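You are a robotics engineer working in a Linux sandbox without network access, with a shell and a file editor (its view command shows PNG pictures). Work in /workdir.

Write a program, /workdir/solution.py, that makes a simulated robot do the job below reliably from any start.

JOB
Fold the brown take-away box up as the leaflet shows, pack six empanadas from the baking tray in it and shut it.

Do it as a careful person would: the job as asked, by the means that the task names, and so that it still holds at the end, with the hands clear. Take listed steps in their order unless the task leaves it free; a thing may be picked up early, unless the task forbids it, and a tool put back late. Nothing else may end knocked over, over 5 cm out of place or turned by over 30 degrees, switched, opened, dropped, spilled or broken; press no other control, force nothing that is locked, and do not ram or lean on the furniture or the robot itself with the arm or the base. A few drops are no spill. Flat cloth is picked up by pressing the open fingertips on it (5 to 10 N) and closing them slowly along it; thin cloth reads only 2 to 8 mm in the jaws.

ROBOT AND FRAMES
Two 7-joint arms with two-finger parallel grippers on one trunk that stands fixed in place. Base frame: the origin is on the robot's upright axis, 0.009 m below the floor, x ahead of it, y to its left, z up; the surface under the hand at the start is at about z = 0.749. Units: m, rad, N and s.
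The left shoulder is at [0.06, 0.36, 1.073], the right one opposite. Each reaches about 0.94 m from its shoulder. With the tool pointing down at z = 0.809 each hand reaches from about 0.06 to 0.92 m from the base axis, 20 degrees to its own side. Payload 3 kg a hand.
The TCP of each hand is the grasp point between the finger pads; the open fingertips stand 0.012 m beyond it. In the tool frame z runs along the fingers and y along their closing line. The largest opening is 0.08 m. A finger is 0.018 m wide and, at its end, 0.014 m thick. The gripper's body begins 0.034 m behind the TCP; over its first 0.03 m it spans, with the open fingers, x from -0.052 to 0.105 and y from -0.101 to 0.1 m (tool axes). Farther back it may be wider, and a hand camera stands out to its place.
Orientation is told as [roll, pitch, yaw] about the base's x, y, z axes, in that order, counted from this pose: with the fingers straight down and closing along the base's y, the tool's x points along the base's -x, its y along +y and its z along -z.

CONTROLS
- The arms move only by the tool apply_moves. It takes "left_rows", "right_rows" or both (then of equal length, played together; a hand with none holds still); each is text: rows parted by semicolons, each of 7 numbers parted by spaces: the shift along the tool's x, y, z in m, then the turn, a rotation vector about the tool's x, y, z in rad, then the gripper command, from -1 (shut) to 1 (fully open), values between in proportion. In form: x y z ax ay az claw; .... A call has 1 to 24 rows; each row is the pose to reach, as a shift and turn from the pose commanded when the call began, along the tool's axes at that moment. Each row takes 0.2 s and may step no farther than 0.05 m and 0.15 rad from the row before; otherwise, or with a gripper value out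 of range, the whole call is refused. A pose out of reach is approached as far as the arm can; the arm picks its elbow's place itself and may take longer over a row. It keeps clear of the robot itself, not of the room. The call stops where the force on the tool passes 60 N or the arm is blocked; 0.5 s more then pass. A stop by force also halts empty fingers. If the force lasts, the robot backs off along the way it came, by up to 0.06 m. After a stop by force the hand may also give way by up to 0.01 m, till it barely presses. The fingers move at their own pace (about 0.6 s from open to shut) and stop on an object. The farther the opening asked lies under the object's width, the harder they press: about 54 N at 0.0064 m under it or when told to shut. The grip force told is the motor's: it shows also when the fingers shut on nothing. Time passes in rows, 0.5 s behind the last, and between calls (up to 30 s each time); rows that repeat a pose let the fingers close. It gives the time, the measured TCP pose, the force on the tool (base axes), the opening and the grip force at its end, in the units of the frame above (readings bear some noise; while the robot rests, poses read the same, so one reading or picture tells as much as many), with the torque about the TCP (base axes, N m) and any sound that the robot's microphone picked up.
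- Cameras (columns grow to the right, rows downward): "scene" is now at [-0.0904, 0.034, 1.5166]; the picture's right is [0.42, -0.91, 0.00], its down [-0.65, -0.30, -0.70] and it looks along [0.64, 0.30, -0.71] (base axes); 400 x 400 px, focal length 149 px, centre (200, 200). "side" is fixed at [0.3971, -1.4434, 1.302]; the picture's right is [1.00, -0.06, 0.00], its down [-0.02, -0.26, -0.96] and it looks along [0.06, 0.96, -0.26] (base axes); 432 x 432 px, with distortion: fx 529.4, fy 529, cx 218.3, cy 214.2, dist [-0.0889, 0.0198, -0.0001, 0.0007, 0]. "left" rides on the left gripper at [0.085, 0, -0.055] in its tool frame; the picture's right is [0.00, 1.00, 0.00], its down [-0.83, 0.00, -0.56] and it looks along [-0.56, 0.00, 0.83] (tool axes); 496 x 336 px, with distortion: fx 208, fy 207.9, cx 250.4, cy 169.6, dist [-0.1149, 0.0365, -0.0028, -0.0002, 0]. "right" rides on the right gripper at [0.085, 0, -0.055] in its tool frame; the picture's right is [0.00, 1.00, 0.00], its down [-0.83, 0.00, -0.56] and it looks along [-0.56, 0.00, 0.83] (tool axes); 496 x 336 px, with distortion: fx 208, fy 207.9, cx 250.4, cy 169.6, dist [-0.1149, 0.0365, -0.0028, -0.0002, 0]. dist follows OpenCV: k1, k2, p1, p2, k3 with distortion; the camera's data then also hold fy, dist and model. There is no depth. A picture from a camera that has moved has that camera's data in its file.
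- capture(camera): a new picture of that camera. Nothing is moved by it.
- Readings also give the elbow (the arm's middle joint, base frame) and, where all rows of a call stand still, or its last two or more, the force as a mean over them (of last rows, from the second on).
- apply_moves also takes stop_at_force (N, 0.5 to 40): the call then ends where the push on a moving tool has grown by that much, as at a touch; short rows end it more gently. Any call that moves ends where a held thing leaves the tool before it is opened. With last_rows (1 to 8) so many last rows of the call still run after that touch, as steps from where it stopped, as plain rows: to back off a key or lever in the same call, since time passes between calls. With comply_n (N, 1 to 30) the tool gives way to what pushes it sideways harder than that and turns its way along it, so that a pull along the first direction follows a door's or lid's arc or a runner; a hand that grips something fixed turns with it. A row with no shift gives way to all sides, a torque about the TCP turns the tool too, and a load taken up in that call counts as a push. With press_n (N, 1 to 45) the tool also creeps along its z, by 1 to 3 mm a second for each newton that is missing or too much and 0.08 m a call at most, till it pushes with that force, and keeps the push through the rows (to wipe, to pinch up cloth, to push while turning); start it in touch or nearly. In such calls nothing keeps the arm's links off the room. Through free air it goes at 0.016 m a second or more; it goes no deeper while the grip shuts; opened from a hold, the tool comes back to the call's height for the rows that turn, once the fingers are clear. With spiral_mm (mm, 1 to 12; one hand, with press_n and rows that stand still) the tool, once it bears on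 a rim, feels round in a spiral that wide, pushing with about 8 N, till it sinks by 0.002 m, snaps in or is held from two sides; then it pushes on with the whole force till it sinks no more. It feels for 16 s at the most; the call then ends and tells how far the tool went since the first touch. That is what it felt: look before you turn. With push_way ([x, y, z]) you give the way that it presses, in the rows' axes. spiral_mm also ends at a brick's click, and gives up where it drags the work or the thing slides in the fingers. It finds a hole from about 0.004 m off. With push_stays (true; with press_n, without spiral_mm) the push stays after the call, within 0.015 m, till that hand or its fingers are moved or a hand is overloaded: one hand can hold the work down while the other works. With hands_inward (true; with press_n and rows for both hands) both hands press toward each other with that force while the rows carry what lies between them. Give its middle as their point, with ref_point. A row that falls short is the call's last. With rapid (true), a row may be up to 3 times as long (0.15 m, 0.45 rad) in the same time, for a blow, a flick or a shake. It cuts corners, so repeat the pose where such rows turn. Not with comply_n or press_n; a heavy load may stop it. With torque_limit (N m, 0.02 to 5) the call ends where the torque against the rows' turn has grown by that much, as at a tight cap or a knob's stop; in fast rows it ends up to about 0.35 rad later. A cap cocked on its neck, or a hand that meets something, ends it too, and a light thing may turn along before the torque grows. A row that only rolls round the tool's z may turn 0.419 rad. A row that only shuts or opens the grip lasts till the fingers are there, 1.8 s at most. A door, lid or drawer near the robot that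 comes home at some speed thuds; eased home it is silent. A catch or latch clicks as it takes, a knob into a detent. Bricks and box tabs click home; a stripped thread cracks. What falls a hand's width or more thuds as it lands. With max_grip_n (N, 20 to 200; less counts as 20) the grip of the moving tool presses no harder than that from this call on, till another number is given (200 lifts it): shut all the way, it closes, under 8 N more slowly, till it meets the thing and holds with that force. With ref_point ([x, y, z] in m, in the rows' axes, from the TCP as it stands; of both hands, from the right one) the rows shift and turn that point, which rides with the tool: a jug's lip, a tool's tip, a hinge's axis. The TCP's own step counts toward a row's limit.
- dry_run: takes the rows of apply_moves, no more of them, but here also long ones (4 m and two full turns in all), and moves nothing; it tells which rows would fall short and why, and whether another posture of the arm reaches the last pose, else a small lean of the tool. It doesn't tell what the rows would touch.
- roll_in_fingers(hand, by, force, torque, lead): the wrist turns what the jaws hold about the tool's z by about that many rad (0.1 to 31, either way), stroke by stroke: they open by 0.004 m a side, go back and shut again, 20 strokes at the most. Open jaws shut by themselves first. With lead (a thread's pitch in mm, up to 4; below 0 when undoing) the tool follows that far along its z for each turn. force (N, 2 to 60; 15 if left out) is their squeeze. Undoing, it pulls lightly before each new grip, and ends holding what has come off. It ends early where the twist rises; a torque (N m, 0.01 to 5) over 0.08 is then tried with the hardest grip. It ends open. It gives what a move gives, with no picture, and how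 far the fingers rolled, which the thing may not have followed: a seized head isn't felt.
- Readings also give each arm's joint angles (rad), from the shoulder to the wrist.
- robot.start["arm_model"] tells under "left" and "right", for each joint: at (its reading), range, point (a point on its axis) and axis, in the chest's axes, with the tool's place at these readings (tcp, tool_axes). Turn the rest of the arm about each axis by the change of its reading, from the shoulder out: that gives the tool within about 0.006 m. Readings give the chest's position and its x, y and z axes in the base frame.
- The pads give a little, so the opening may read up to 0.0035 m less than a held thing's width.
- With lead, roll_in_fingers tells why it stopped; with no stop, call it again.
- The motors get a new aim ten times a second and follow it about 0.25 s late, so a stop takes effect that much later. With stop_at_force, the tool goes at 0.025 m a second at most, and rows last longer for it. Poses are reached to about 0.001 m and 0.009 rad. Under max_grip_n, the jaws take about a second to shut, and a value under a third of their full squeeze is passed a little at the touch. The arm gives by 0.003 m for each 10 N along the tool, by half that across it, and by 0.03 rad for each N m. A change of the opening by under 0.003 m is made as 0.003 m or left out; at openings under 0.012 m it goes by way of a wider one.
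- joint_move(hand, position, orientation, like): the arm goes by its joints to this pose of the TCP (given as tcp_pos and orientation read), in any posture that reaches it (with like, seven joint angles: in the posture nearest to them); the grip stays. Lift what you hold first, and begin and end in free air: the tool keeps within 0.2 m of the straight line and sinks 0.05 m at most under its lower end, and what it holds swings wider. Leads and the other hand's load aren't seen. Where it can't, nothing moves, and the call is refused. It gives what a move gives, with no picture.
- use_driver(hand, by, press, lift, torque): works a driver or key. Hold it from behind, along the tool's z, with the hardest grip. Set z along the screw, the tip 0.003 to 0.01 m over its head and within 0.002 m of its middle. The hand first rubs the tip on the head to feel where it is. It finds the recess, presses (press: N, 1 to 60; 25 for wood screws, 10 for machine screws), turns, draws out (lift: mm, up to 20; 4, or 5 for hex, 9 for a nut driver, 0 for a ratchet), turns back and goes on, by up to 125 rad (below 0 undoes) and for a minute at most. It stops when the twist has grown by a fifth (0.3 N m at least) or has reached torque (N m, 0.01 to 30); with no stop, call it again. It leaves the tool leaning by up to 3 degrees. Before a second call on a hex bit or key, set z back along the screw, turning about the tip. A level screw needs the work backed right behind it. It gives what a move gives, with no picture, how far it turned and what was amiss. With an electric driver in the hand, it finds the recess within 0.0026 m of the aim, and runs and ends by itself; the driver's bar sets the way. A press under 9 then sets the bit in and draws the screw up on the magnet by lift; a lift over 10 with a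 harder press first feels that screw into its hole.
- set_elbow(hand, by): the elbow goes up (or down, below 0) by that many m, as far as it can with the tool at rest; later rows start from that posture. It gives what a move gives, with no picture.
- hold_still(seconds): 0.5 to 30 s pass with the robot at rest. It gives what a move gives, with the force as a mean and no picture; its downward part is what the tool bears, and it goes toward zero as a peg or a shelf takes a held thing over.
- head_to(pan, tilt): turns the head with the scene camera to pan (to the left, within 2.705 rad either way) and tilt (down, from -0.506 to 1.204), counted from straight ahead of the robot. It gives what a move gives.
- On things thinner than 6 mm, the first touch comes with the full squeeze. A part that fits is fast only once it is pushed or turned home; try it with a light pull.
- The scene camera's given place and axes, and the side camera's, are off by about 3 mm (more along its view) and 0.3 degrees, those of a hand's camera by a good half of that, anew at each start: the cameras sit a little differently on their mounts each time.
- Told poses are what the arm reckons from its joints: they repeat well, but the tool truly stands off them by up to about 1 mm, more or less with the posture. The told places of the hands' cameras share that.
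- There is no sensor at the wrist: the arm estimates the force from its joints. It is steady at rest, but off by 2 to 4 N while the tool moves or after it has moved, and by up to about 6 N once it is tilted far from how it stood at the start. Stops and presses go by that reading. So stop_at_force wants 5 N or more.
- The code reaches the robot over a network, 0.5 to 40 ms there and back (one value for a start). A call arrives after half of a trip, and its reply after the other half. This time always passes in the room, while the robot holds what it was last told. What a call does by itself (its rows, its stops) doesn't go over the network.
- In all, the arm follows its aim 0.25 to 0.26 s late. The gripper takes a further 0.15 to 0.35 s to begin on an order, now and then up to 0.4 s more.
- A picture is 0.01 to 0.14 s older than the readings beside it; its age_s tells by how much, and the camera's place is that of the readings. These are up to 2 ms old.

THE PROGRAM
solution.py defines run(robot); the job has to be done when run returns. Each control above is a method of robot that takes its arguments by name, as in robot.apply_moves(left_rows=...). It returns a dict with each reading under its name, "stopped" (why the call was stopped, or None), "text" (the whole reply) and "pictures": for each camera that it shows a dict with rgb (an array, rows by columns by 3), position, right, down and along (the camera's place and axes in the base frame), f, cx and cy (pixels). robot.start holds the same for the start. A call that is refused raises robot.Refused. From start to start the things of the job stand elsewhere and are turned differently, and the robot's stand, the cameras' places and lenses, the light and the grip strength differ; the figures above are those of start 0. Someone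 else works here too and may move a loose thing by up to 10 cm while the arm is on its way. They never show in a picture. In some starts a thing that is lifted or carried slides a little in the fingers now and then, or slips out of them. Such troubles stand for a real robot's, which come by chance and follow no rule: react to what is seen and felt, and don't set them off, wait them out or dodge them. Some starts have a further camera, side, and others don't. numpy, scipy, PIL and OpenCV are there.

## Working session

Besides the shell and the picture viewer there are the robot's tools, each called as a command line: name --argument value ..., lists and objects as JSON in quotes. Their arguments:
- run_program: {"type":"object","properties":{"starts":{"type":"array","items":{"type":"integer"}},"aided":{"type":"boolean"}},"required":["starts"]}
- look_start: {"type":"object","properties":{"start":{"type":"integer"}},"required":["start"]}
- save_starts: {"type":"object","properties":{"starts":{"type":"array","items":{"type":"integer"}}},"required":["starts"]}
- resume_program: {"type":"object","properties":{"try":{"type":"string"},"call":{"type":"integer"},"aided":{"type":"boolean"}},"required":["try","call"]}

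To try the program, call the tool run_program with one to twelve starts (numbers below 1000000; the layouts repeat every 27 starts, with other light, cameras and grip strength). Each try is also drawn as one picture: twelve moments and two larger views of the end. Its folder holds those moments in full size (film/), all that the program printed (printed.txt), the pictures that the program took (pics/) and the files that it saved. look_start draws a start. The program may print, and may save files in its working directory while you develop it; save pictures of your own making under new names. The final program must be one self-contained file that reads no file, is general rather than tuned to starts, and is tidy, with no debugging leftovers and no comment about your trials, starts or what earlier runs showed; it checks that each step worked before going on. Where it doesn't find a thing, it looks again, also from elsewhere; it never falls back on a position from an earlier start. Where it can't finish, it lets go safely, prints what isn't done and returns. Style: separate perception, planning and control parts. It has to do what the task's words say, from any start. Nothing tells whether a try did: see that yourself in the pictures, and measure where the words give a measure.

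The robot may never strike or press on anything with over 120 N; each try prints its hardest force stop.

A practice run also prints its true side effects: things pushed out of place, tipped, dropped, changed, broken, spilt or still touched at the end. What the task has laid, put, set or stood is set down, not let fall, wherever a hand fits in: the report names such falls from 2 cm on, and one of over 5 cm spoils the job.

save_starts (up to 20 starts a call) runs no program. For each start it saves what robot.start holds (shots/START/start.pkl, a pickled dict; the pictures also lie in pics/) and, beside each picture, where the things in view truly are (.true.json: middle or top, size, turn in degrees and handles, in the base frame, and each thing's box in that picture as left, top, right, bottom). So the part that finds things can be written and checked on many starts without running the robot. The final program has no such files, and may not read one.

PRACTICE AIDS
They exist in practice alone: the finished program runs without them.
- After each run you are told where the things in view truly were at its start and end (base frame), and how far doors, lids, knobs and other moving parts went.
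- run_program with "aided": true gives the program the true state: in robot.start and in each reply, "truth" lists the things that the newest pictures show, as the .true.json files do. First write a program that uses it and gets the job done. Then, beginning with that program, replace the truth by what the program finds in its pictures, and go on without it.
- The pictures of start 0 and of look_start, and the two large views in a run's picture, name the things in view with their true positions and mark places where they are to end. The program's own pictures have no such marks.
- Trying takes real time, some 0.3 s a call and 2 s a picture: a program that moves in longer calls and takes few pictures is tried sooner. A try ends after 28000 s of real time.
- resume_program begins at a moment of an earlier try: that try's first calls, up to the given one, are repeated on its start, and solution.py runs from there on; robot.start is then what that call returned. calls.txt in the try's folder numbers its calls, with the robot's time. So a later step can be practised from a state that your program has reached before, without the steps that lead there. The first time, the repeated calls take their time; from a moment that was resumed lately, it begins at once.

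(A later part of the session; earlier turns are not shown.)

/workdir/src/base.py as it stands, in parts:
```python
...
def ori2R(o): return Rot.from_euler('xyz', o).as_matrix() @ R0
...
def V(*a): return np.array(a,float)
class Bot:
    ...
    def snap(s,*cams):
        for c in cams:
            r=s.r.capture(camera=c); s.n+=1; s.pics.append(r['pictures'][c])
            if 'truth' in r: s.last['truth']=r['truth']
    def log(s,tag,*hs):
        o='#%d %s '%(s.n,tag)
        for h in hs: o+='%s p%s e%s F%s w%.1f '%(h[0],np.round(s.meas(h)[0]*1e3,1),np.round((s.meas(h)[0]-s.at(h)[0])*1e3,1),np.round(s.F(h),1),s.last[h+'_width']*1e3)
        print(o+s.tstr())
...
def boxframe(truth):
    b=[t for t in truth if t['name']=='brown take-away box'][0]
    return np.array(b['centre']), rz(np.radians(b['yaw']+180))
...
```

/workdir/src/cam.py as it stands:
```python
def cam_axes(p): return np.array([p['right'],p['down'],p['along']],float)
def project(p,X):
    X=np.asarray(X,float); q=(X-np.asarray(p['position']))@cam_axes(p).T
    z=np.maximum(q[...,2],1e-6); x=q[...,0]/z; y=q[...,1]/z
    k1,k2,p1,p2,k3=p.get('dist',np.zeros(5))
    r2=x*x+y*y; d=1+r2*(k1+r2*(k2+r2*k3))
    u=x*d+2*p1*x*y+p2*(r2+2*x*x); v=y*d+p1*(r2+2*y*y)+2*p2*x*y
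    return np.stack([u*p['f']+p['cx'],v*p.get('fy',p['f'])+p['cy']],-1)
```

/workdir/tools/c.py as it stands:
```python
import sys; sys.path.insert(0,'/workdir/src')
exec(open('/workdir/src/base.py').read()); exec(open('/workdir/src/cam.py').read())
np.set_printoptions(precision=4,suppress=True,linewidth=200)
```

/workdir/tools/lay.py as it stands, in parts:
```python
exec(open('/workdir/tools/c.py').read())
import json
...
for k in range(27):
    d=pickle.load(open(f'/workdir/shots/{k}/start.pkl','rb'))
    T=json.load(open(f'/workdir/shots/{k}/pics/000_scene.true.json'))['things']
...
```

```bash
cd /workdir; cat > /tmp/a.py <<'EOF'
exec(open('/workdir/tools/c.py').read())
ims=[]
for k in range(27):
    d=pickle.load(open(f'shots/{k}/start.pkl','rb'))
    print(k,np.round(d['left_tcp_pos'],2),np.round(d['left_orientation'],2),np.round(d['right_tcp_pos'],2),np.round(d['right_orientation'],2),np.round(d['head pan, tilt'],2))
    if k<25: 
        im=cv2.resize(d['pictures']['right']['rgb'][:,:,::-1],None,fx=.6,fy=.6,interpolation=cv2.INTER_AREA); cv2.putText(im,str(k),(5,20),0,0.7,(0,0,255),2); ims.append(im)
cv2.imwrite('v/c.png',np.vstack([np.hstack(ims[r*5:r*5+5]) for r in range(5)]))
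EOF
python /tmp/a.py
```

```text
0 [0.44 0.47 1.06] [0. 0. 0.] [0.52 0.09 0.99] [0. 0. 0.] [0.43 0.79]
1 [0.43 0.45 1.03] [0. 0. 0.] [0.49 0.01 1.03] [0. 0. 0.] [0.3  0.97]
2 [0.36 0.46 1.04] [0. 0. 0.] [0.51 0.1  1.06] [0. 0. 0.] [0.37 0.83]
3 [0.48 0.49 1.06] [0. 0. 0.] [ 0.58 -0.01  1.04] [0. 0. 0.] [0.13 0.93]
4 [0.56 0.31 0.98] [-0.  0. -0.] [ 0.65 -0.19  1.01] [0. 0. 0.] [0.1  0.87]
5 [0.44 0.54 1.06] [-0.  0.  0.] [0.61 0.03 1.05] [ 0.  0. -0.] [0.31 0.61]
6 [0.38 0.36 0.99] [-0.  0. -0.] [0.57 0.01 1.03] [0. 0. 0.] [0.07 0.59]
7 [0.42 0.31 1.02] [-0. -0.  0.] [ 0.41 -0.04  1.06] [0. 0. 0.] [0.28 0.8 ]
8 [0.38 0.52 1.04] [0. 0. 0.] [0.48 0.07 1.01] [0. 0. 0.] [0.29 0.68]
9 [0.38 0.4  1.08] [ 0.  0. -0.] [0.48 0.07 1.04] [0. 0. 0.] [0.27 0.86]
10 [0.41 0.51 1.01] [-0.  0.  0.] [0.48 0.04 0.97] [ 0. -0.  0.] [0.44 0.88]
11 [0.5  0.46 1.  ] [0. 0. 0.] [0.48 0.04 1.02] [0. 0. 0.] [0.17 0.81]
12 [0.48 0.05 1.03] [0. 0. 0.] [ 0.52 -0.37  1.03] [0. 0. 0.] [-0.34  0.72]
13 [0.46 0.4  1.08] [-0.  0.  0.] [0.48 0.   1.02] [0. 0. 0.] [0.18 0.83]
14 [0.35 0.33 1.07] [0. 0. 0.] [ 0.62 -0.04  1.  ] [0. 0. 0.] [0.21 0.72]
15 [0.48 0.5  1.02] [0. 0. 0.] [0.48 0.02 0.98] [0. 0. 0.] [0.35 0.78]
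16 [0.4  0.43 1.07] [ 0. -0.  0.] [ 0.59 -0.03  1.06] [0. 0. 0.] [0.23 0.86]
17 [0.4  0.54 1.03] [0. 0. 0.] [0.68 0.   0.98] [0. 0. 0.] [0.21 0.85]
18 [0.4  0.54 0.99] [-0.  0.  0.] [0.48 0.09 1.09] [0. 0. 0.] [0.24 0.85]
19 [0.54 0.38 1.  ] [ 0.  0. -0.] [ 0.41 -0.04  1.05] [ 0. -0.  0.] [0.01 0.64]
20 [0.48 0.48 1.08] [ 0.  0. -0.] [ 0.55 -0.02  1.09] [0. 0. 0.] [0.32 0.79]
21 [0.4  0.54 1.01] [ 0.  0. -0.] [0.57 0.03 1.03] [-0. -0.  0.] [0.37 0.81]
22 [0.37 0.49 1.05] [0. 0. 0.] [0.63 0.05 1.06] [0. 0. 0.] [0.56 0.83]
23 [0.43 0.51 0.99] [0. 0. 0.] [0.48 0.09 1.07] [ 0. -0.  0.] [0.22 0.91]
24 [0.36 0.38 1.07] [0. 0. 0.] [ 0.57 -0.    1.  ] [0. 0. 0.] [0.38 0.95]
25 [0.45 0.48 1.01] [ 0.  0. -0.] [0.54 0.01 1.03] [0. 0. 0.] [0.4  0.72]
26 [0.38 0.55 0.99] [0. 0. 0.] [0.41 0.04 1.09] [-0.  0.  0.] [0.49 0.84]
```

View /workdir/v/c.png

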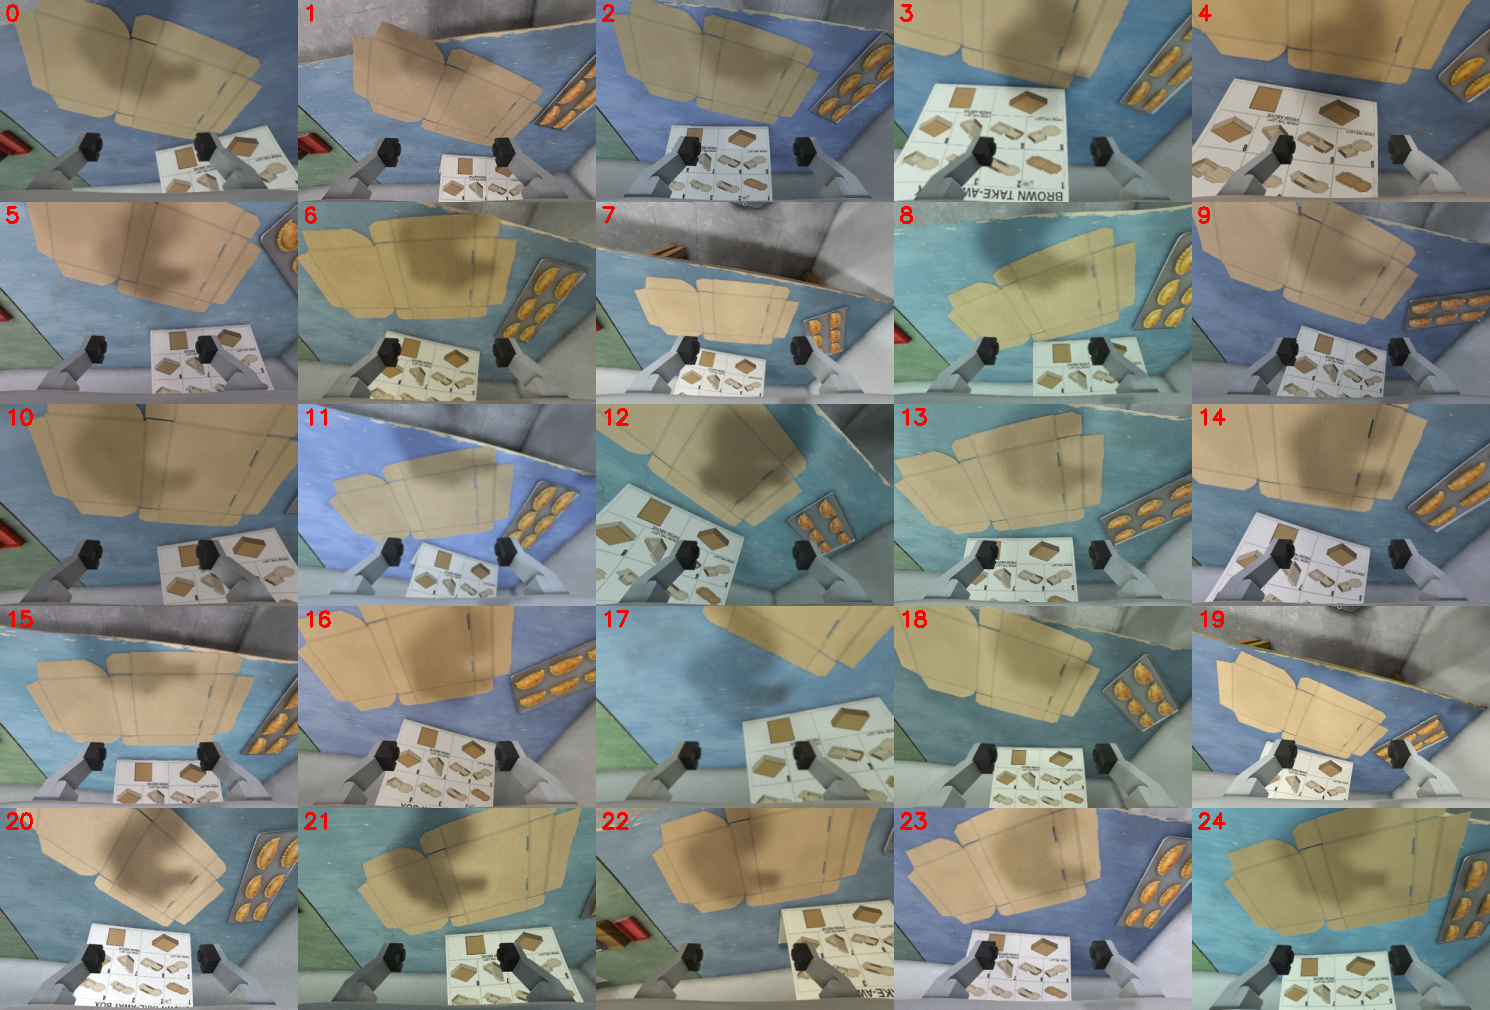

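View /workdir/v/ov_side0.png

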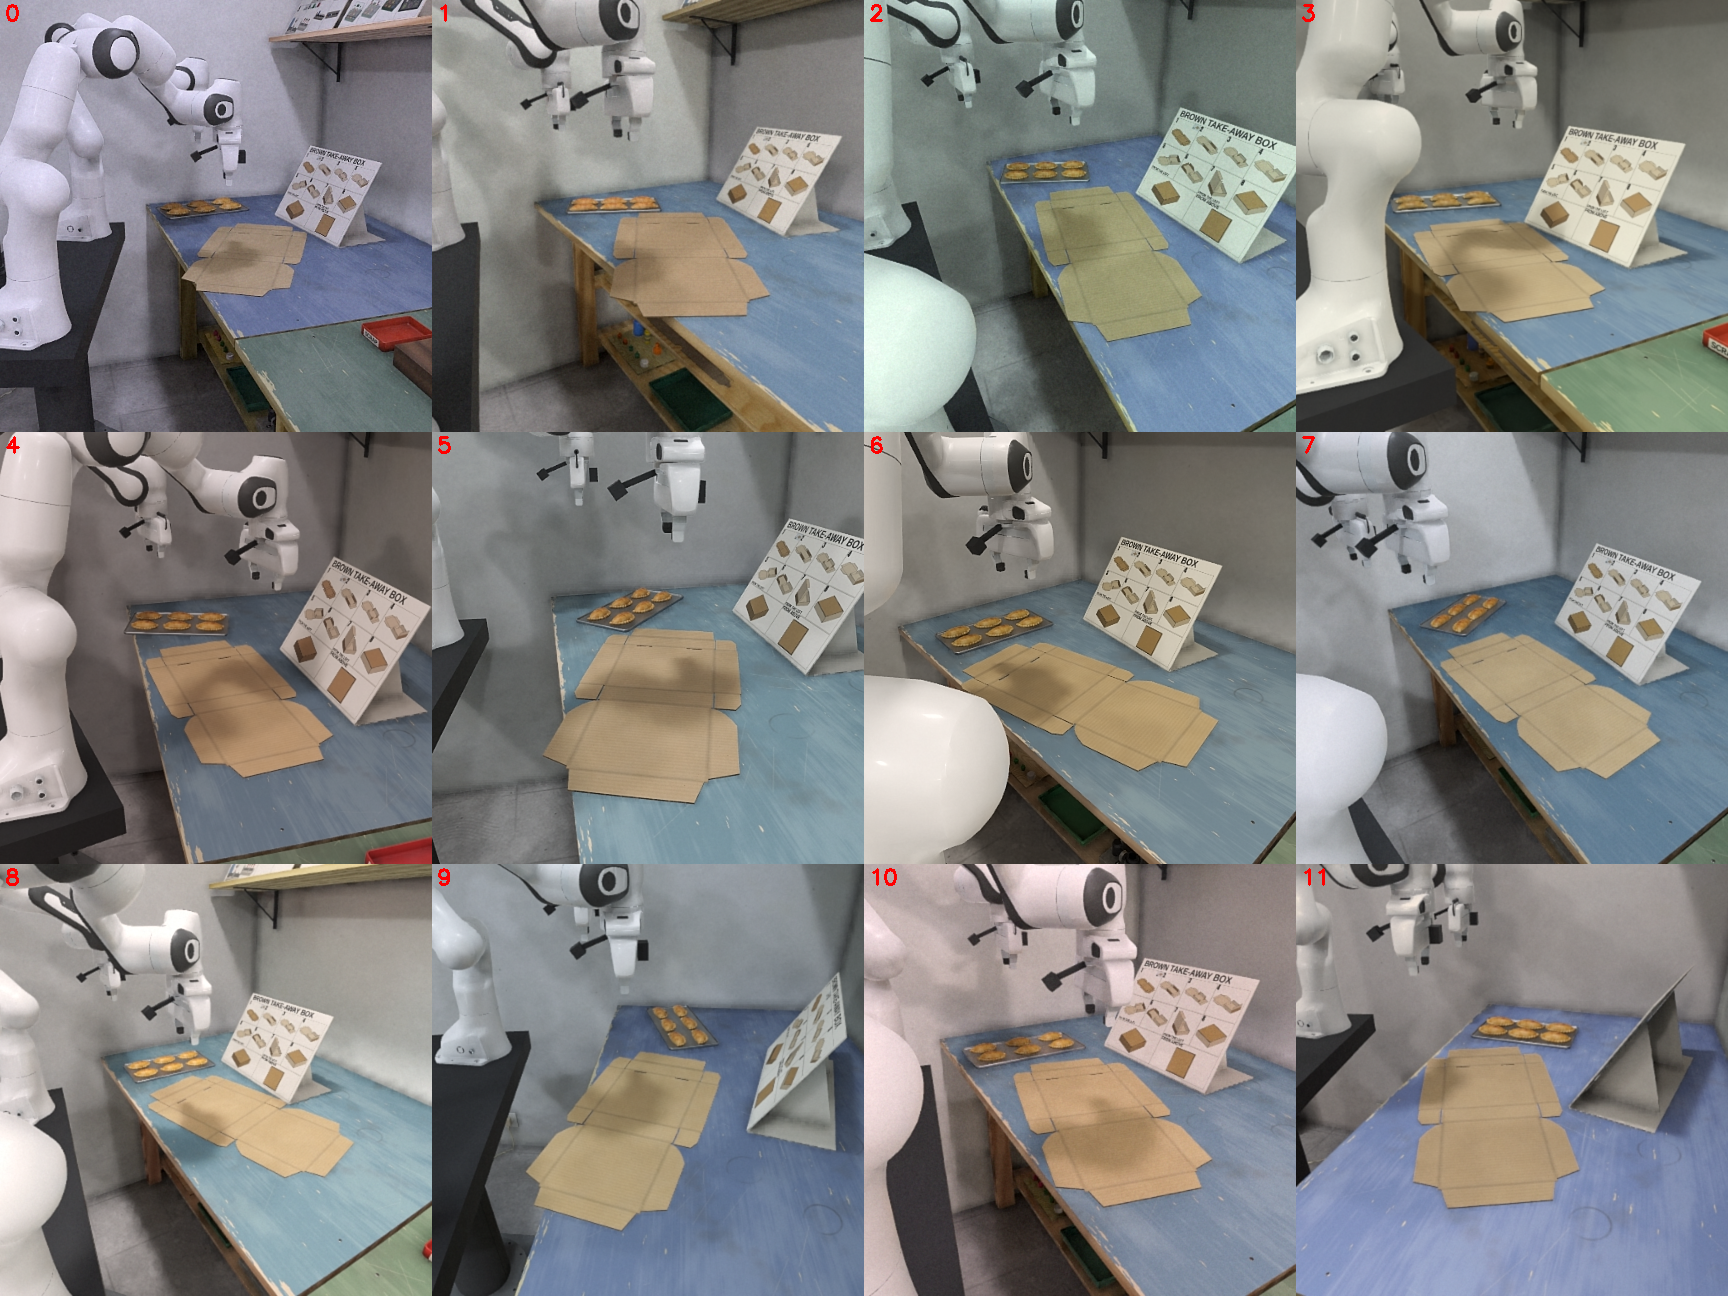

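```bash
cd /workdir; cat > /tmp/a.py <<'EOF'
exec(open('/workdir/tools/c.py').read())
import json
def ab(im):
    l=np.log(cv2.GaussianBlur(im.astype(np.float32),(0,0),0.8)+4); return np.dstack([l[...,0]-l[...,2],l[...,1]-(l[...,0]+l[...,2])/2])
M=[]
for k in range(27):
    d=pickle.load(open(f'shots/{k}/start.pkl','rb'))
    T=json.load(open(f'shots/{k}/pics/000_scene.true.json'))['things']; c,Z=boxframe(T)
    o='%2d'%k
    for cam in ('right','left','scene'):
        p=d['pictures'][cam]; A=ab(p['rgb']); H,W=A.shape[:2]
        def med(P):
            uv=project(p,P).astype(int); ok=(uv[:,0]>0)&(uv[:,0]<W)&(uv[:,1]>0)&(uv[:,1]<(220 if cam!='scene' else H)); return np.median(A[uv[ok,1],uv[ok,0]],0) if ok.any() else V(9,9)
        g=np.random.rand(300,3)*[.2,.5,0]-[.1,.3,0]
        card=med(g@Z.T+c); emp=med(np.array([np.array(t['centre'])+np.random.randn(3)*.005 for t in T if t['name']=='empanada' for _ in range(20)]))
        tb=np.median(A[A[...,0]<-0.25],0)
        wh=np.median(A[326:,200:300].reshape(-1,2),0) if cam!='scene' else np.median(A.reshape(-1,2),0)
        f=lambda v:'%5.2f,%5.2f'%tuple(v) if v[0]<8 else ' '*11
        o+=' | w'+f(wh)+' c'+f(card-wh)+' t'+f(tb-wh)+(' e'+f(emp-wh) if cam=='left' else '')
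    print(o); M.append(d['pictures']['right']['rgb']); M.append(d['pictures']['left']['rgb'])
M=np.array(M,float); cv2.imwrite('v/c.png',np.hstack([M.mean(0)[:,:,::-1],M.std(0)*4]))
for k in (3,4,17):
    import glob
    for f in glob.glob(f'shots/{k}/pics/*.true.json'):
        for t in json.load(open(f))['things']:
            if 'leaflet' in t['name']: print(k,t)
EOF
python /tmp/a.py
```

```text
 0 | w 0.02, 0.01 c 0.32, 0.07 t-0.35,-0.02 | w-0.01, 0.05 c 0.37, 0.06 t-0.29,-0.03 e 0.98, 0.13 | w 0.10,-0.00 c 0.33, 0.06 t-0.36,-0.04
 1 | w 0.06,-0.01 c 0.30, 0.03 t-0.37, 0.00 | w 0.01, 0.00 c 0.32, 0.03 t-0.33, 0.02 e 0.91, 0.04 | w-0.04, 0.02 c 0.39, 0.05 t-0.35, 0.00
 2 | w-0.07, 0.01 c 0.34, 0.05 t-0.38,-0.06 | w-0.09,-0.03 c 0.31, 0.07 t-0.32,-0.05 e 0.82, 0.14 | w-0.07,-0.00 c 0.31, 0.05 t-0.30,-0.04
 3 | w-0.01, 0.06 c 0.35, 0.04 t-0.50, 0.03 | w-0.06,-0.01 c 0.39, 0.05 t-0.40, 0.02 e 1.12, 0.20 | w-0.04, 0.07 c 0.34, 0.06 t-0.36, 0.01
 4 | w 0.15, 0.01 c 0.43, 0.09 t-0.45,-0.01 | w 0.13, 0.01 c 0.48, 0.07 t-0.38, 0.03 e 1.14, 0.22 | w-0.07, 0.04 c 0.41, 0.07 t-0.27, 0.01
 5 | w-0.02,-0.04 c 0.40, 0.05 t-0.26, 0.05 | w-0.14,-0.01 c 0.38, 0.03 t-0.22, 0.06 e 1.00, 0.08 | w-0.01, 0.06 c 0.47, 0.06 t-0.28, 0.05
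 6 | w 0.18, 0.06 c 0.37, 0.07 t-0.43, 0.02 | w-0.02, 0.00 c 0.39, 0.06 t-0.26, 0.05 e 0.87, 0.18 | w 0.02, 0.02 c 0.40, 0.08 t-0.28, 0.03
 7 | w-0.01,-0.00 c 0.36, 0.06 t-0.31, 0.06 | w-0.09,-0.05 c 0.36, 0.07 t-0.32, 0.03 e 1.24, 0.23 | w 0.06, 0.06 c 0.34, 0.06 t-0.33, 0.04
 8 | w-0.09, 0.07 c 0.42, 0.08 t-0.27, 0.07 | w-0.05, 0.01 c 0.34, 0.07 t-0.25, 0.05 e 0.95, 0.21 | w-0.09, 0.05 c 0.31, 0.04 t-0.23, 0.06
 9 | w-0.07,-0.01 c 0.40, 0.05 t-0.33,-0.02 | w-0.12, 0.07 c 0.41, 0.02 t-0.31,-0.04 e 0.75,-0.00 | w-0.05, 0.01 c 0.41, 0.06 t-0.29,-0.03
10 | w-0.02,-0.01 c 0.44, 0.09 t-0.28, 0.04 | w 0.04, 0.02 c 0.37, 0.06 t-0.33, 0.06 e 0.96, 0.10 | w-0.04, 0.04 c 0.32, 0.05 t-0.25, 0.03
11 | w-0.14,-0.00 c 0.34, 0.05 t-0.33,-0.05 | w-0.07, 0.00 c 0.34, 0.05 t-0.36,-0.07 e 0.97, 0.16 | w-0.02,-0.01 c 0.33, 0.05 t-0.37,-0.06
12 | w-0.15, 0.10 c 0.45,-0.00 t-0.25, 0.04 | w-0.06, 0.01 c 0.46, 0.07 t-0.32, 0.06 e 1.06, 0.13 | w-0.18,-0.01 c 0.35, 0.04 t-0.10,-0.00
13 | w 0.00, 0.06 c 0.31, 0.04 t-0.32, 0.08 | w-0.11, 0.06 c 0.38, 0.05 t-0.24, 0.07 e 0.78, 0.10 | w-0.10,-0.03 c 0.34, 0.06 t-0.24, 0.06
14 | w-0.02,-0.02 c 0.40, 0.08 t-0.33, 0.06 | w-0.02,-0.02 c 0.42, 0.07 t-0.26, 0.10 e 1.03, 0.12 | w-0.10, 0.03 c 0.38, 0.05 t-0.22, 0.08
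15 | w 0.03,-0.02 c 0.30, 0.06 t-0.38, 0.08 | w-0.06,-0.04 c 0.33, 0.05 t-0.33, 0.11 e 1.01, 0.12 | w 0.04, 0.05 c 0.35, 0.05 t-0.34, 0.10
16 | w 0.09, 0.01 c 0.38, 0.05 t-0.38,-0.06 | w 0.01, 0.02 c 0.45, 0.06 t-0.32,-0.04 e 1.02, 0.17 | w 0.02, 0.06 c 0.36, 0.05 t-0.29,-0.04
17 | w 0.08, 0.06 c 0.33, 0.06 t-0.43, 0.01 | w-0.02, 0.04 c 0.35, 0.06 t-0.35, 0.02 e 1.11, 0.24 | w 0.06, 0.02 c 0.33, 0.05 t-0.34, 0.02
18 | w 0.06, 0.07 c 0.32, 0.05 t-0.35, 0.04 | w 0.03, 0.05 c 0.37, 0.07 t-0.34, 0.05 e 0.93, 0.15 | w 0.04, 0.07 c 0.35, 0.05 t-0.30, 0.05
19 | w 0.03, 0.02 c 0.38, 0.06 t-0.38,-0.03 | w 0.03,-0.00 c 0.42, 0.09 t-0.42,-0.05 e 1.19, 0.22 | w-0.15,-0.04 c 0.36, 0.05 t-0.37,-0.03
20 | w-0.00, 0.00 c 0.32, 0.03 t-0.29, 0.06 | w-0.07, 0.05 c 0.36, 0.05 t-0.22, 0.04 e 1.01, 0.18 | w-0.01,-0.02 c 0.37, 0.05 t-0.25, 0.05
21 | w 0.01, 0.06 c 0.42, 0.06 t-0.28, 0.07 | w-0.11, 0.03 c 0.45, 0.05 t-0.20, 0.06 e 0.96, 0.05 | w-0.13, 0.02 c 0.44, 0.04 t-0.24, 0.08
22 | w 0.16, 0.04 c 0.37, 0.05 t-0.52,-0.32 | w 0.26, 0.06 c 0.20, 0.01 t            e 0.58, 0.01 | w 0.06, 0.02 c 0.40, 0.05 t-0.32, 0.00
23 | w-0.03,-0.02 c 0.42, 0.08 t-0.33,-0.02 | w-0.07,-0.02 c 0.38, 0.09 t-0.30,-0.02 e 0.96, 0.18 | w-0.05, 0.03 c 0.38, 0.07 t-0.28,-0.02
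24 | w-0.01, 0.08 c 0.42, 0.06 t-0.45, 0.08 | w-0.01, 0.05 c 0.41, 0.04 t-0.32, 0.07 e 0.91, 0.05 | w-0.02,-0.04 c 0.39, 0.05 t-0.32, 0.07
25 | w 0.01, 0.03 c 0.31, 0.03 t-0.31,-0.03 | w-0.12,-0.04 c 0.35, 0.03 t-0.25,-0.03 e 1.00, 0.10 | w-0.05,-0.05 c 0.33, 0.03 t-0.26,-0.03
26 | w-0.01, 0.05 c 0.38, 0.05 t-0.28, 0.04 | w 0.03, 0.03 c 0.31, 0.04 t-0.29, 0.03 e 0.95, 0.08 | w-0.00, 0.10 c 0.30, 0.04 t-0.26, 0.02
3 {'name': 'box leaflet', 'centre': [0.771, -0.163, 0.875], 'size': [0.42, 0.193, 0.265], 'yaw': -93.0, 'tilt': 0, 'foot_top_z': [0.742, 1.008], 'box': [228, 126, 391, 269]}
3 {'name': 'box leaflet', 'centre': [0.771, -0.163, 0.875], 'size': [0.42, 0.193, 0.265], 'yaw': -93.0, 'tilt': 0, 'foot_top_z': [0.742, 1.008], 'box': [211, 114, 306, 180]}
3 {'name': 'box leaflet', 'centre': [0.771, -0.163, 0.875], 'size': [0.42, 0.193, 0.265], 'yaw': -93.0, 'tilt': 0, 'foot_top_z': [0.742, 1.008], 'box': [-13, 138, 294, 340]}
3 {'name': 'box leaflet', 'centre': [0.771, -0.163, 0.875], 'size': [0.42, 0.193, 0.265], 'yaw': -93.0, 'tilt': 0, 'foot_top_z': [0.742, 1.008], 'box': [-12, 179, 103, 334]}
4 {'name': 'box leaflet', 'centre': [0.829, -0.309, 0.881], 'size': [0.42, 0.193, 0.265], 'yaw': -101.0, 'tilt': 0, 'foot_top_z': [0.749, 1.014], 'box': [280, 124, 431, 295]}
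4 {'name': 'box leaflet', 'centre': [0.829, -0.309, 0.881], 'size': [0.42, 0.193, 0.265], 'yaw': -101.0, 'tilt': 0, 'foot_top_z': [0.749, 1.014], 'box': [224, 134, 303, 191]}
4 {'name': 'box leaflet', 'centre': [0.829, -0.309, 0.881], 'size': [0.42, 0.193, 0.265], 'yaw': -101.0, 'tilt': 0, 'foot_top_z': [0.749, 1.014], 'box': [-12, 129, 313, 330]}
4 {'name': 'box leaflet', 'centre': [0.829, -0.309, 0.881], 'size': [0.42, 0.193, 0.265], 'yaw': -101.0, 'tilt': 0, 'foot_top_z': [0.749, 1.014], 'box': [-13, 201, 93, 335]}
17 {'name': 'box leaflet', 'centre': [0.897, 0.218, 0.866], 'size': [0.42, 0.193, 0.265], 'yaw': -77.0, 'tilt': 0, 'foot_top_z': [0.733, 0.998], 'box': [278, 109, 443, 245]}
17 {'name': 'box leaflet', 'centre': [0.897, 0.218, 0.866], 'size': [0.42, 0.193, 0.265], 'yaw': -77.0, 'tilt': 0, 'foot_top_z': [0.733, 0.998], 'box': [167, 123, 235, 173]}
17 {'name': 'box leaflet', 'centre': [0.897, 0.218, 0.866], 'size': [0.42, 0.193, 0.265], 'yaw': -77.0, 'tilt': 0, 'foot_top_z': [0.733, 0.998], 'box': [244, 151, 512, 329]}
17 {'name': 'box leaflet', 'centre': [0.897, 0.218, 0.866], 'size': [0.42, 0.193, 0.265], 'yaw': -77.0, 'tilt': 0, 'foot_top_z': [0.733, 0.998], 'box': [56, 230, 221, 332]}
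numpy/_core/fromnumeric.py:3860: RuntimeWarning: Mean of empty slice.
  return _methods._mean(a, axis=axis, dtype=dtype,
numpy/_core/_methods.py:136: RuntimeWarning: invalid value encountered in divide
  ret = um.true_divide(
[ WARN:0@0.798] global loadsave.cpp:1063 imwrite_ Unsupported depth image for selected encoder is fallbacked to CV_8U.
```

View /workdir/v/c.png

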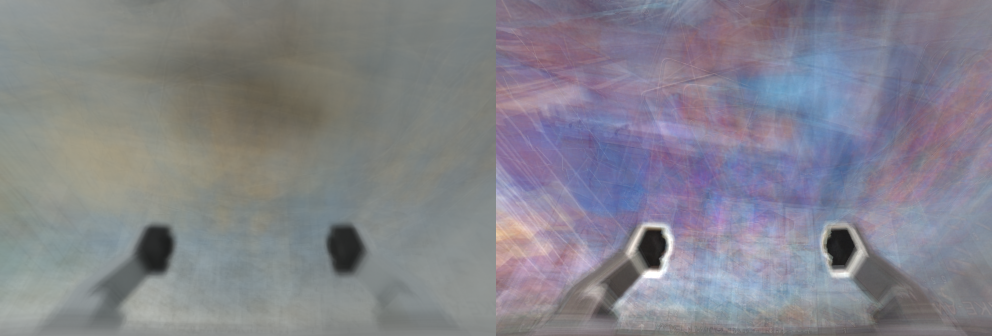

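save_starts --starts '[27,28,29,30,31,32,33,34,35,36,37,38,39,46,48]'

```text
shots/27: start.pkl, pics/000_scene.true.json, pics/000_right.true.json, pics/000_left.true.json, pics/000_side.true.json
shots/28: start.pkl, pics/000_scene.true.json, pics/000_right.true.json, pics/000_left.true.json, pics/000_side.true.json
shots/29: start.pkl, pics/000_scene.true.json, pics/000_right.true.json, pics/000_left.true.json, pics/000_side.true.json
shots/30: start.pkl, pics/000_scene.true.json, pics/000_right.true.json, pics/000_left.true.json, pics/000_side.true.json
shots/31: start.pkl, pics/000_scene.true.json, pics/000_right.true.json, pics/000_left.true.json, pics/000_side.true.json
shots/32: start.pkl, pics/000_scene.true.json, pics/000_right.true.json, pics/000_left.true.json, pics/000_side.true.json
shots/33: start.pkl, pics/000_scene.true.json, pics/000_right.true.json, pics/000_left.true.json, pics/000_side.true.json
shots/34: start.pkl, pics/000_scene.true.json, pics/000_right.true.json, pics/000_left.true.json, pics/000_side.true.json
shots/35: start.pkl, pics/000_scene.true.json, pics/000_right.true.json, pics/000_left.true.json, pics/000_side.true.json
shots/36: start.pkl, pics/000_scene.true.json, pics/000_right.true.json, pics/000_left.true.json, pics/000_side.true.json
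shots/37: start.pkl, pics/000_scene.true.json, pics/000_right.true.json, pics/000_left.true.json, pics/000_side.true.json
shots/38: start.pkl, pics/000_scene.true.json, pics/000_right.true.json, pics/000_left.true.json, pics/000_side.true.json
shots/39: start.pkl, pics/000_scene.true.json, pics/000_right.true.json, pics/000_left.true.json, pics/000_side.true.json
shots/46: start.pkl, pics/000_scene.true.json, pics/000_right.true.json, pics/000_left.true.json, pics/000_side.true.json
shots/48: start.pkl, pics/000_scene.true.json, pics/000_right.true.json, pics/000_left.true.json, pics/000_side.true.json
```

```bash
cd /workdir; cat > /tmp/a.py <<'EOF'
exec(open('/workdir/tools/c.py').read())
import json,glob,os
ims=[]
for k in sorted(int(x) for x in os.listdir('shots')):
    T=json.load(open(f'shots/{k}/pics/000_scene.true.json'))['things']
    g=lambda n:([t for t in T if t['name']==n]+[{}])[0]
    b=g('brown take-away box')
    if k>=27 or k<6: print(k,b['centre'],b['size'],b['yaw'],g('empanada').get('size'),g('empanada').get('centre'),g('empanada').get('yaw'),g('baking tray').get('size'))
    if k<12:
        d=pickle.load(open(f'shots/{k}/start.pkl','rb'))
        ims.append(cv2.resize(d['pictures']['left']['rgb'][205:336,60:200,::-1],None,fx=2,fy=2,interpolation=cv2.INTER_CUBIC))
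cv2.imwrite('v/c.png',np.vstack([np.hstack(ims[r*6:r*6+6]) for r in range(2)]))
EOF
python /tmp/a.py
```

```text
0 [0.619, 0.177, 0.751] [0.212, 0.211, 0.002] 163.0 [0.094, 0.047, 0.025] [0.58, 0.619, 0.766] -163.0 [0.185, 0.344, 0.009]
1 [0.662, 0.118, 0.751] [0.212, 0.211, 0.002] 157.0 [0.092, 0.046, 0.022] [0.708, 0.47, 0.764] -20.0 [0.167, 0.311, 0.009]
2 [0.598, 0.103, 0.738] [0.212, 0.211, 0.002] 164.0 [0.088, 0.044, 0.024] [0.689, 0.407, 0.753] 152.0 [0.167, 0.317, 0.009]
3 [0.494, -0.052, 0.744] [0.212, 0.211, 0.002] 164.0 [0.092, 0.046, 0.022] [0.623, 0.419, 0.758] -17.0 [0.172, 0.34, 0.009]
4 [0.537, -0.146, 0.75] [0.212, 0.211, 0.002] 171.0 [0.089, 0.045, 0.022] [0.491, 0.255, 0.763] 145.0 [0.179, 0.323, 0.008]
5 [0.611, 0.116, 0.743] [0.212, 0.211, 0.002] 164.0 [0.09, 0.045, 0.024] [0.617, 0.49, 0.758] -125.0 [0.168, 0.354, 0.009]
27 [0.619, 0.177, 0.751] [0.212, 0.211, 0.002] 163.0 [0.094, 0.047, 0.025] [0.58, 0.619, 0.766] -163.0 [0.185, 0.344, 0.009]
28 [0.662, 0.118, 0.751] [0.212, 0.211, 0.002] 157.0 [0.092, 0.046, 0.022] [0.708, 0.47, 0.764] -20.0 [0.167, 0.311, 0.009]
29 [0.598, 0.103, 0.738] [0.212, 0.211, 0.002] 164.0 [0.088, 0.044, 0.024] [0.689, 0.407, 0.753] 152.0 None
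30 [0.494, -0.052, 0.744] [0.212, 0.211, 0.002] 164.0 [0.092, 0.046, 0.022] [0.623, 0.419, 0.758] -17.0 [0.172, 0.34, 0.009]
31 [0.537, -0.146, 0.75] [0.212, 0.211, 0.002] 171.0 [0.089, 0.045, 0.022] [0.491, 0.255, 0.763] 145.0 [0.179, 0.323, 0.008]
32 [0.611, 0.116, 0.743] [0.212, 0.211, 0.002] 164.0 [0.09, 0.045, 0.024] [0.617, 0.49, 0.758] -125.0 [0.168, 0.354, 0.009]
33 [0.631, -0.024, 0.733] [0.212, 0.211, 0.002] -178.0 [0.094, 0.047, 0.024] [0.632, 0.305, 0.747] 165.0 None
34 [0.655, -0.059, 0.735] [0.212, 0.211, 0.002] 174.0 [0.096, 0.048, 0.024] [0.799, 0.31, 0.75] 19.0 [0.188, 0.33, 0.01]
35 [0.597, 0.127, 0.743] [0.212, 0.211, 0.002] -159.0 [0.091, 0.046, 0.022] [0.674, 0.454, 0.757] -180.0 None
36 [0.534, 0.075, 0.74] [0.212, 0.211, 0.002] 157.0 [0.093, 0.047, 0.023] [0.709, 0.489, 0.754] -80.0 None
37 [0.511, 0.181, 0.734] [0.212, 0.211, 0.002] 175.0 [0.084, 0.042, 0.023] [0.326, 0.559, 0.749] -168.0 [0.174, 0.353, 0.01]
38 [0.626, 0.026, 0.732] [0.212, 0.211, 0.002] -170.0 [0.097, 0.048, 0.025] [0.717, 0.405, 0.747] 162.0 None
39 [0.526, -0.425, 0.75] [0.212, 0.211, 0.002] 136.0 [0.088, 0.044, 0.023] [0.8, -0.093, 0.764] -136.0 None
46 [0.661, -0.086, 0.746] [0.212, 0.211, 0.002] 152.0 [0.093, 0.046, 0.022] [0.859, 0.222, 0.76] -50.0 [0.176, 0.312, 0.01]
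48 [0.606, 0.156, 0.739] [0.212, 0.211, 0.002] -162.0 [0.083, 0.042, 0.023] [0.677, 0.636, 0.753] 13.0 [0.169, 0.347, 0.008]
```

View /workdir/v/c.png

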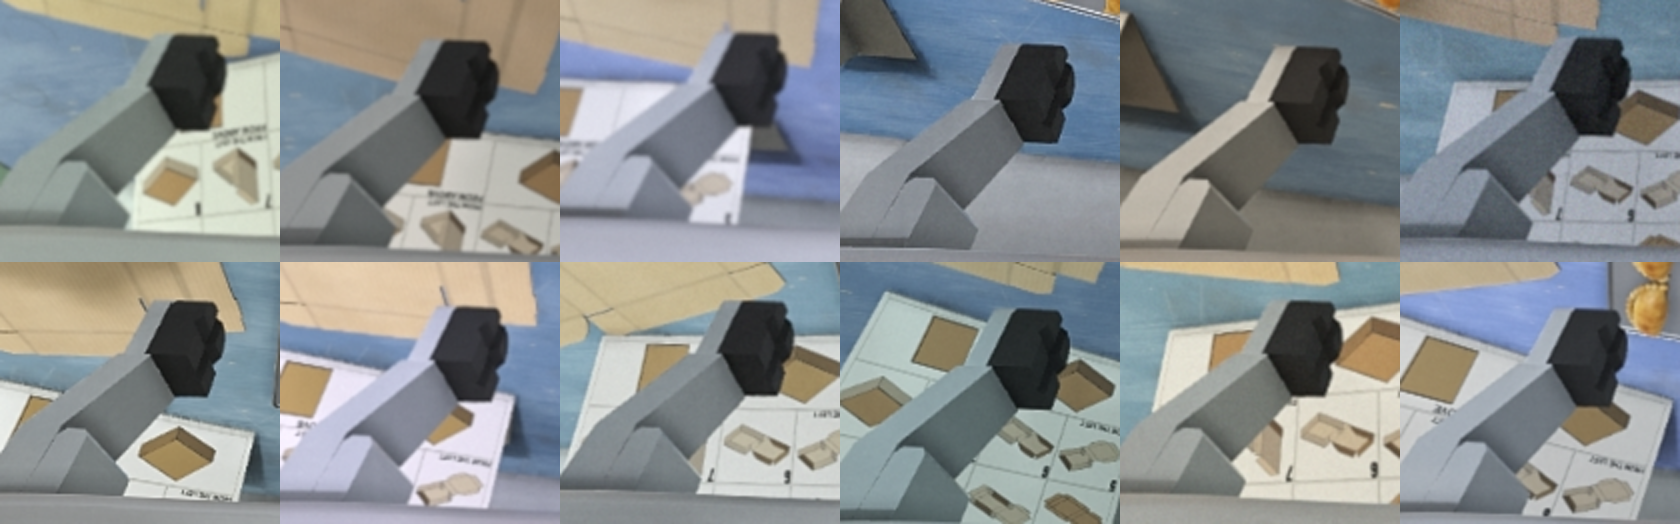

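```bash
cd /workdir; mkdir -p src/old; cp src/base.py src/e1.py src/cam.py src/old/; cat > src/s1_geometry.py <<'EOF'
"""Fold a take-away box, pack six empanadas in it and shut it, with two arms.

Parts: geometry (frames, the hand, the box), perception, planning, control
(arms and skills) and the job. Lengths are in metres, angles in degrees.
"""
from collections import namedtuple

import cv2
import numpy as np
from scipy import ndimage
from scipy.optimize import least_squares
from scipy.spatial.transform import Rotation

# ======================================================================
# Geometry
# ======================================================================

HANDS = ('left', 'right')
OTHER = {'left': 'right', 'right': 'left'}
DOWN = np.diag([-1.0, 1.0, -1.0])   # tool axes: fingers down, closing along y
OPEN = 0.08                         # largest opening of the jaws
TIP = 0.012                         # fingertips beyond the TCP
FINGER = 0.014                      # a fingertip's thickness
HALF_FINGER = 0.009                 # half of a finger's width
PAD = 0.018                         # height of a finger's pad

Pose = namedtuple('Pose', 'pos axes width', defaults=(None, None, None))


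class Trouble(Exception):
    """A step could not be done."""


def vec(*values):
    return np.array(values, float)


def sin(degrees):
    return np.sin(np.radians(degrees))


def cos(degrees):
    return np.cos(np.radians(degrees))


def wrap(degrees):
    return (degrees + 180.0) % 360.0 - 180.0


def heading(direction):
    return np.degrees(np.arctan2(direction[1], direction[0]))


def turn(axis, degrees):
    return Rotation.from_rotvec(np.radians(degrees) * np.asarray(axis, float)).as_matrix()


def about_x(degrees):
    return turn((1, 0, 0), degrees)


def about_z(degrees):
    return turn((0, 0, 1), degrees)


# The box's frame: origin on the table under the middle of its floor, +y toward
# the front wall, -y toward the lid. Panels are given as they lie in the blank.
CARD = 0.0024
SIDE_X, FRONT_Y, EAR_Y, WING_X = 0.106, 0.1056, 0.103, 0.1025
WALL, LID, WING, FLAP = 0.0524, 0.203, 0.0435, 0.0445
TOP_Y, INNER_Y = 0.1584, 0.164
LID_Y = -FRONT_Y - WALL
FLAP_Y = LID_Y - LID

Panel = namedtuple('Panel', 'parent hinge outward outline')


def blank_panels():
    """The panels of the blank by name, each after the one that it hangs on."""
    def mirrored(*half):
        return list(half) + [(-x, y) for x, y in reversed(half)]

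    panels = {
        'floor': Panel(None, None, None, mirrored((SIDE_X, -FRONT_Y), (SIDE_X, FRONT_Y))),
        'front': Panel('floor', (0, FRONT_Y), (0, 1), mirrored((0.107, FRONT_Y), (0.107, TOP_Y))),
        'top': Panel('front', (0, TOP_Y), (0, 1), mirrored((0.104, TOP_Y), (0.104, INNER_Y))),
        'inner': Panel('top', (0, INNER_Y), (0, 1), mirrored(
            (0.103, INNER_Y), (0.100, 0.2135), (0.076, 0.2135), (0.074, 0.2168),
            (0.044, 0.2168), (0.042, 0.2135))),
        'back': Panel('floor', (0, -FRONT_Y), (0, -1), mirrored((0.107, -FRONT_Y), (0.107, LID_Y))),
        'lid': Panel('back', (0, LID_Y), (0, -1), mirrored((WING_X, LID_Y), (WING_X, FLAP_Y))),
        'flap': Panel('lid', (0, FLAP_Y), (0, -1), mirrored((0.097, FLAP_Y), (0.085, FLAP_Y - FLAP))),
    }
    for sx in (-1, 1):
        rim = SIDE_X + WALL
        panels['side', sx] = Panel('floor', (sx * SIDE_X, 0), (sx, 0), [
            (sx * x, y) for x, y in ((SIDE_X, -EAR_Y), (rim, -EAR_Y), (rim, EAR_Y), (SIDE_X, EAR_Y))])
        panels['wing', sx] = Panel('lid', (sx * WING_X, -0.275), (sx, 0), [
            (sx * x, y) for x, y in ((WING_X, -0.165), (WING_X + WING, -0.213),
                                     (WING_X + WING, -0.338), (WING_X, -0.355))])
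        for sy in (-1, 1):
            panels['ear', sx, sy] = Panel(('side', sx), (0, sy * EAR_Y), (0, sy), [
                (sx * x, sy * y) for x, y in ((0.109, EAR_Y), (0.157, EAR_Y), (0.157, 0.142),
                                              (0.146, 0.161), (0.109, 0.161))])
    return panels


PANELS = blank_panels()


def along_outline(outline, spacing):
    """Points all round a polygon, its corners among them."""
    corners = np.array(outline, float)
    points = []
    for a, b in zip(corners, np.roll(corners, -1, 0)):
        count = int(np.ceil(np.linalg.norm(b - a) / spacing))
        points.extend(a + (b - a) * k / count for k in range(count))
    return np.array(points)


class Box:
    """Where the box is, how large it is and how far each crease is folded."""

    def __init__(self, state):
        self.state = {'scale': 1.0, **dict.fromkeys(PANELS, 0.0), **state}
        self.origin = vec(self['x'], self['y'], self['z'])
        self.axes = about_z(self['yaw'])

    def __getitem__(self, name):
        return self.state[name]

    def changed(self, values):
        return Box({**self.state, **values})

    def to_base(self, points):
        return self.origin + self['scale'] * np.asarray(points, float) @ self.axes.T

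    def from_base(self, points):
        return (np.asarray(points, float) - self.origin) @ self.axes / self['scale']

    def folds(self):
        """For each panel the turn and shift that take it from the blank to its place."""
        folds = {'floor': (np.eye(3), np.zeros(3))}
        for name, panel in PANELS.items():
            if panel.parent:
                axes, shift = folds[panel.parent]
                hinge = vec(*panel.hinge, CARD / 2)
                own = axes @ turn((panel.outward[1], -panel.outward[0], 0), self[name])
                folds[name] = (own, shift + axes @ hinge - own @ hinge)
        return folds
EOF
cat > /tmp/a.py <<'EOF'
exec(open('/workdir/tools/c.py').read())
import json,glob,os
from scipy import ndimage
R=[]
for k in sorted(int(x) for x in os.listdir('shots')):
    d=pickle.load(open(f'shots/{k}/start.pkl','rb'))
    for h in ('left','right'):
        p=d['pictures'][h]; A=ori2R(d[h+'_orientation']); t=np.array(d[h+'_tcp_pos']); w=d[h+'_width']
        g=cv2.GaussianBlur(p['rgb'].astype(np.float32).max(2),(0,0),0.7); rays=[]; ar=[]
        for s in (-1,1):
            uv=project(p,t+A@V(0,s*0.045,0.002)); us=project(p,t+A@V(0.0,s*0.052,-0.016))
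            m=lambda q,r:np.median(g[int(q[1])-r:int(q[1])+r,int(q[0])-r:int(q[0])+r])
            dark,sh=m(uv,8),m(us,4)
            mask=cv2.morphologyEx((g<dark+0.45*(sh-dark)).astype(np.uint8),cv2.MORPH_OPEN,np.ones((7,7)))
            L,n=ndimage.label(mask); v,u=np.nonzero(L==L[int(uv[1]),int(uv[0])]); ar.append(len(u)*(208/p['f'])**2)
            K=np.array([[p['f'],0,p['cx']],[0,p['fy'],p['cy']],[0,0,1]])
            xy=cv2.undistortPoints(np.array([[[u.mean()+.5,v.mean()+.5]]]),K,p['dist'])[0,0]
            rays.append(A.T@(cam_axes(p).T@V(*xy,1)))
        c=A.T@(p['position']-t); s=0.09/(rays[1][1]-rays[0][1]); P=c+s*(rays[0]+rays[1])/2
        R.append([*(P*1e3),*ar,dark,sh,*(c*1e3),w*1e3,p['f']])
R=np.array(R); print(np.round(R[:12],1)); print(np.median(R,0),R.std(0),R.min(0),R.max(0),sep='\n')
EOF
python /tmp/a.py
```

```text
[[   1.1    0.6    3.4 1304.  1412.    44.8  153.5   84.8    1.4  -54.9   80.2  208. ]
 [   2.4   -1.4    3.7 1320.  1270.    31.6  111.6   85.3    0.5  -54.9   80.2  208. ]
 [   1.3   -0.5    0.7 1408.  1467.    41.   146.    84.5    1.3  -55.    79.9  208. ]
 [  -1.2   -0.9    0.6 1379.  1378.    36.5  125.3   85.2    0.5  -55.2   79.9  208. ]
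 [   0.     0.5    5.2 1248.  1286.    51.1  146.7   84.8    1.5  -54.5   80.   208. ]
 [  -0.5    1.2    0.6 1379.  1396.    30.7  104.3   85.     0.4  -55.4   80.   208. ]
 [   0.     3.     1.1 1374.  1444.    41.5  139.2   84.7    1.3  -54.9   80.   208. ]
 [   1.3   -0.5   -0.7 1361.  1425.    37.6  116.    85.1    0.8  -55.4   80.   208. ]
 [  -1.6    1.4    1.5 1383.  1390.    47.7  158.9   84.6    1.1  -54.9   80.1  208. ]
 [  -0.8   -0.4    2.4 1326.  1713.    46.9  134.7   84.9    0.8  -55.4   80.1  208. ]
 [   1.5    1.8    1.7 1367.  1440.    41.4  143.5   84.6    0.8  -54.9   80.   208. ]
 [  -1.3    1.2    4.9 1198.  1242.    34.5  113.4   85.2    0.2  -55.5   80.   208. ]]
[   0.1972    1.1185    1.6481 1339.     1395.       41.226   142.281    84.8987    0.9     -55.1      80.      208.    ]
[  1.5531   1.1763   2.2075  91.5979 126.0006   6.8867  22.7255   0.3187   0.3327   0.3105   0.0818   0.    ]
[  -3.1155   -1.3669   -2.6531 1166.     1172.       25.7821   80.1424   84.2       0.2296  -55.7715   79.9     208.    ]
[   5.2371    3.8617    8.1755 1567.     2039.       62.5203  210.002    85.5988    1.5     -54.2      80.2     208.    ]
```

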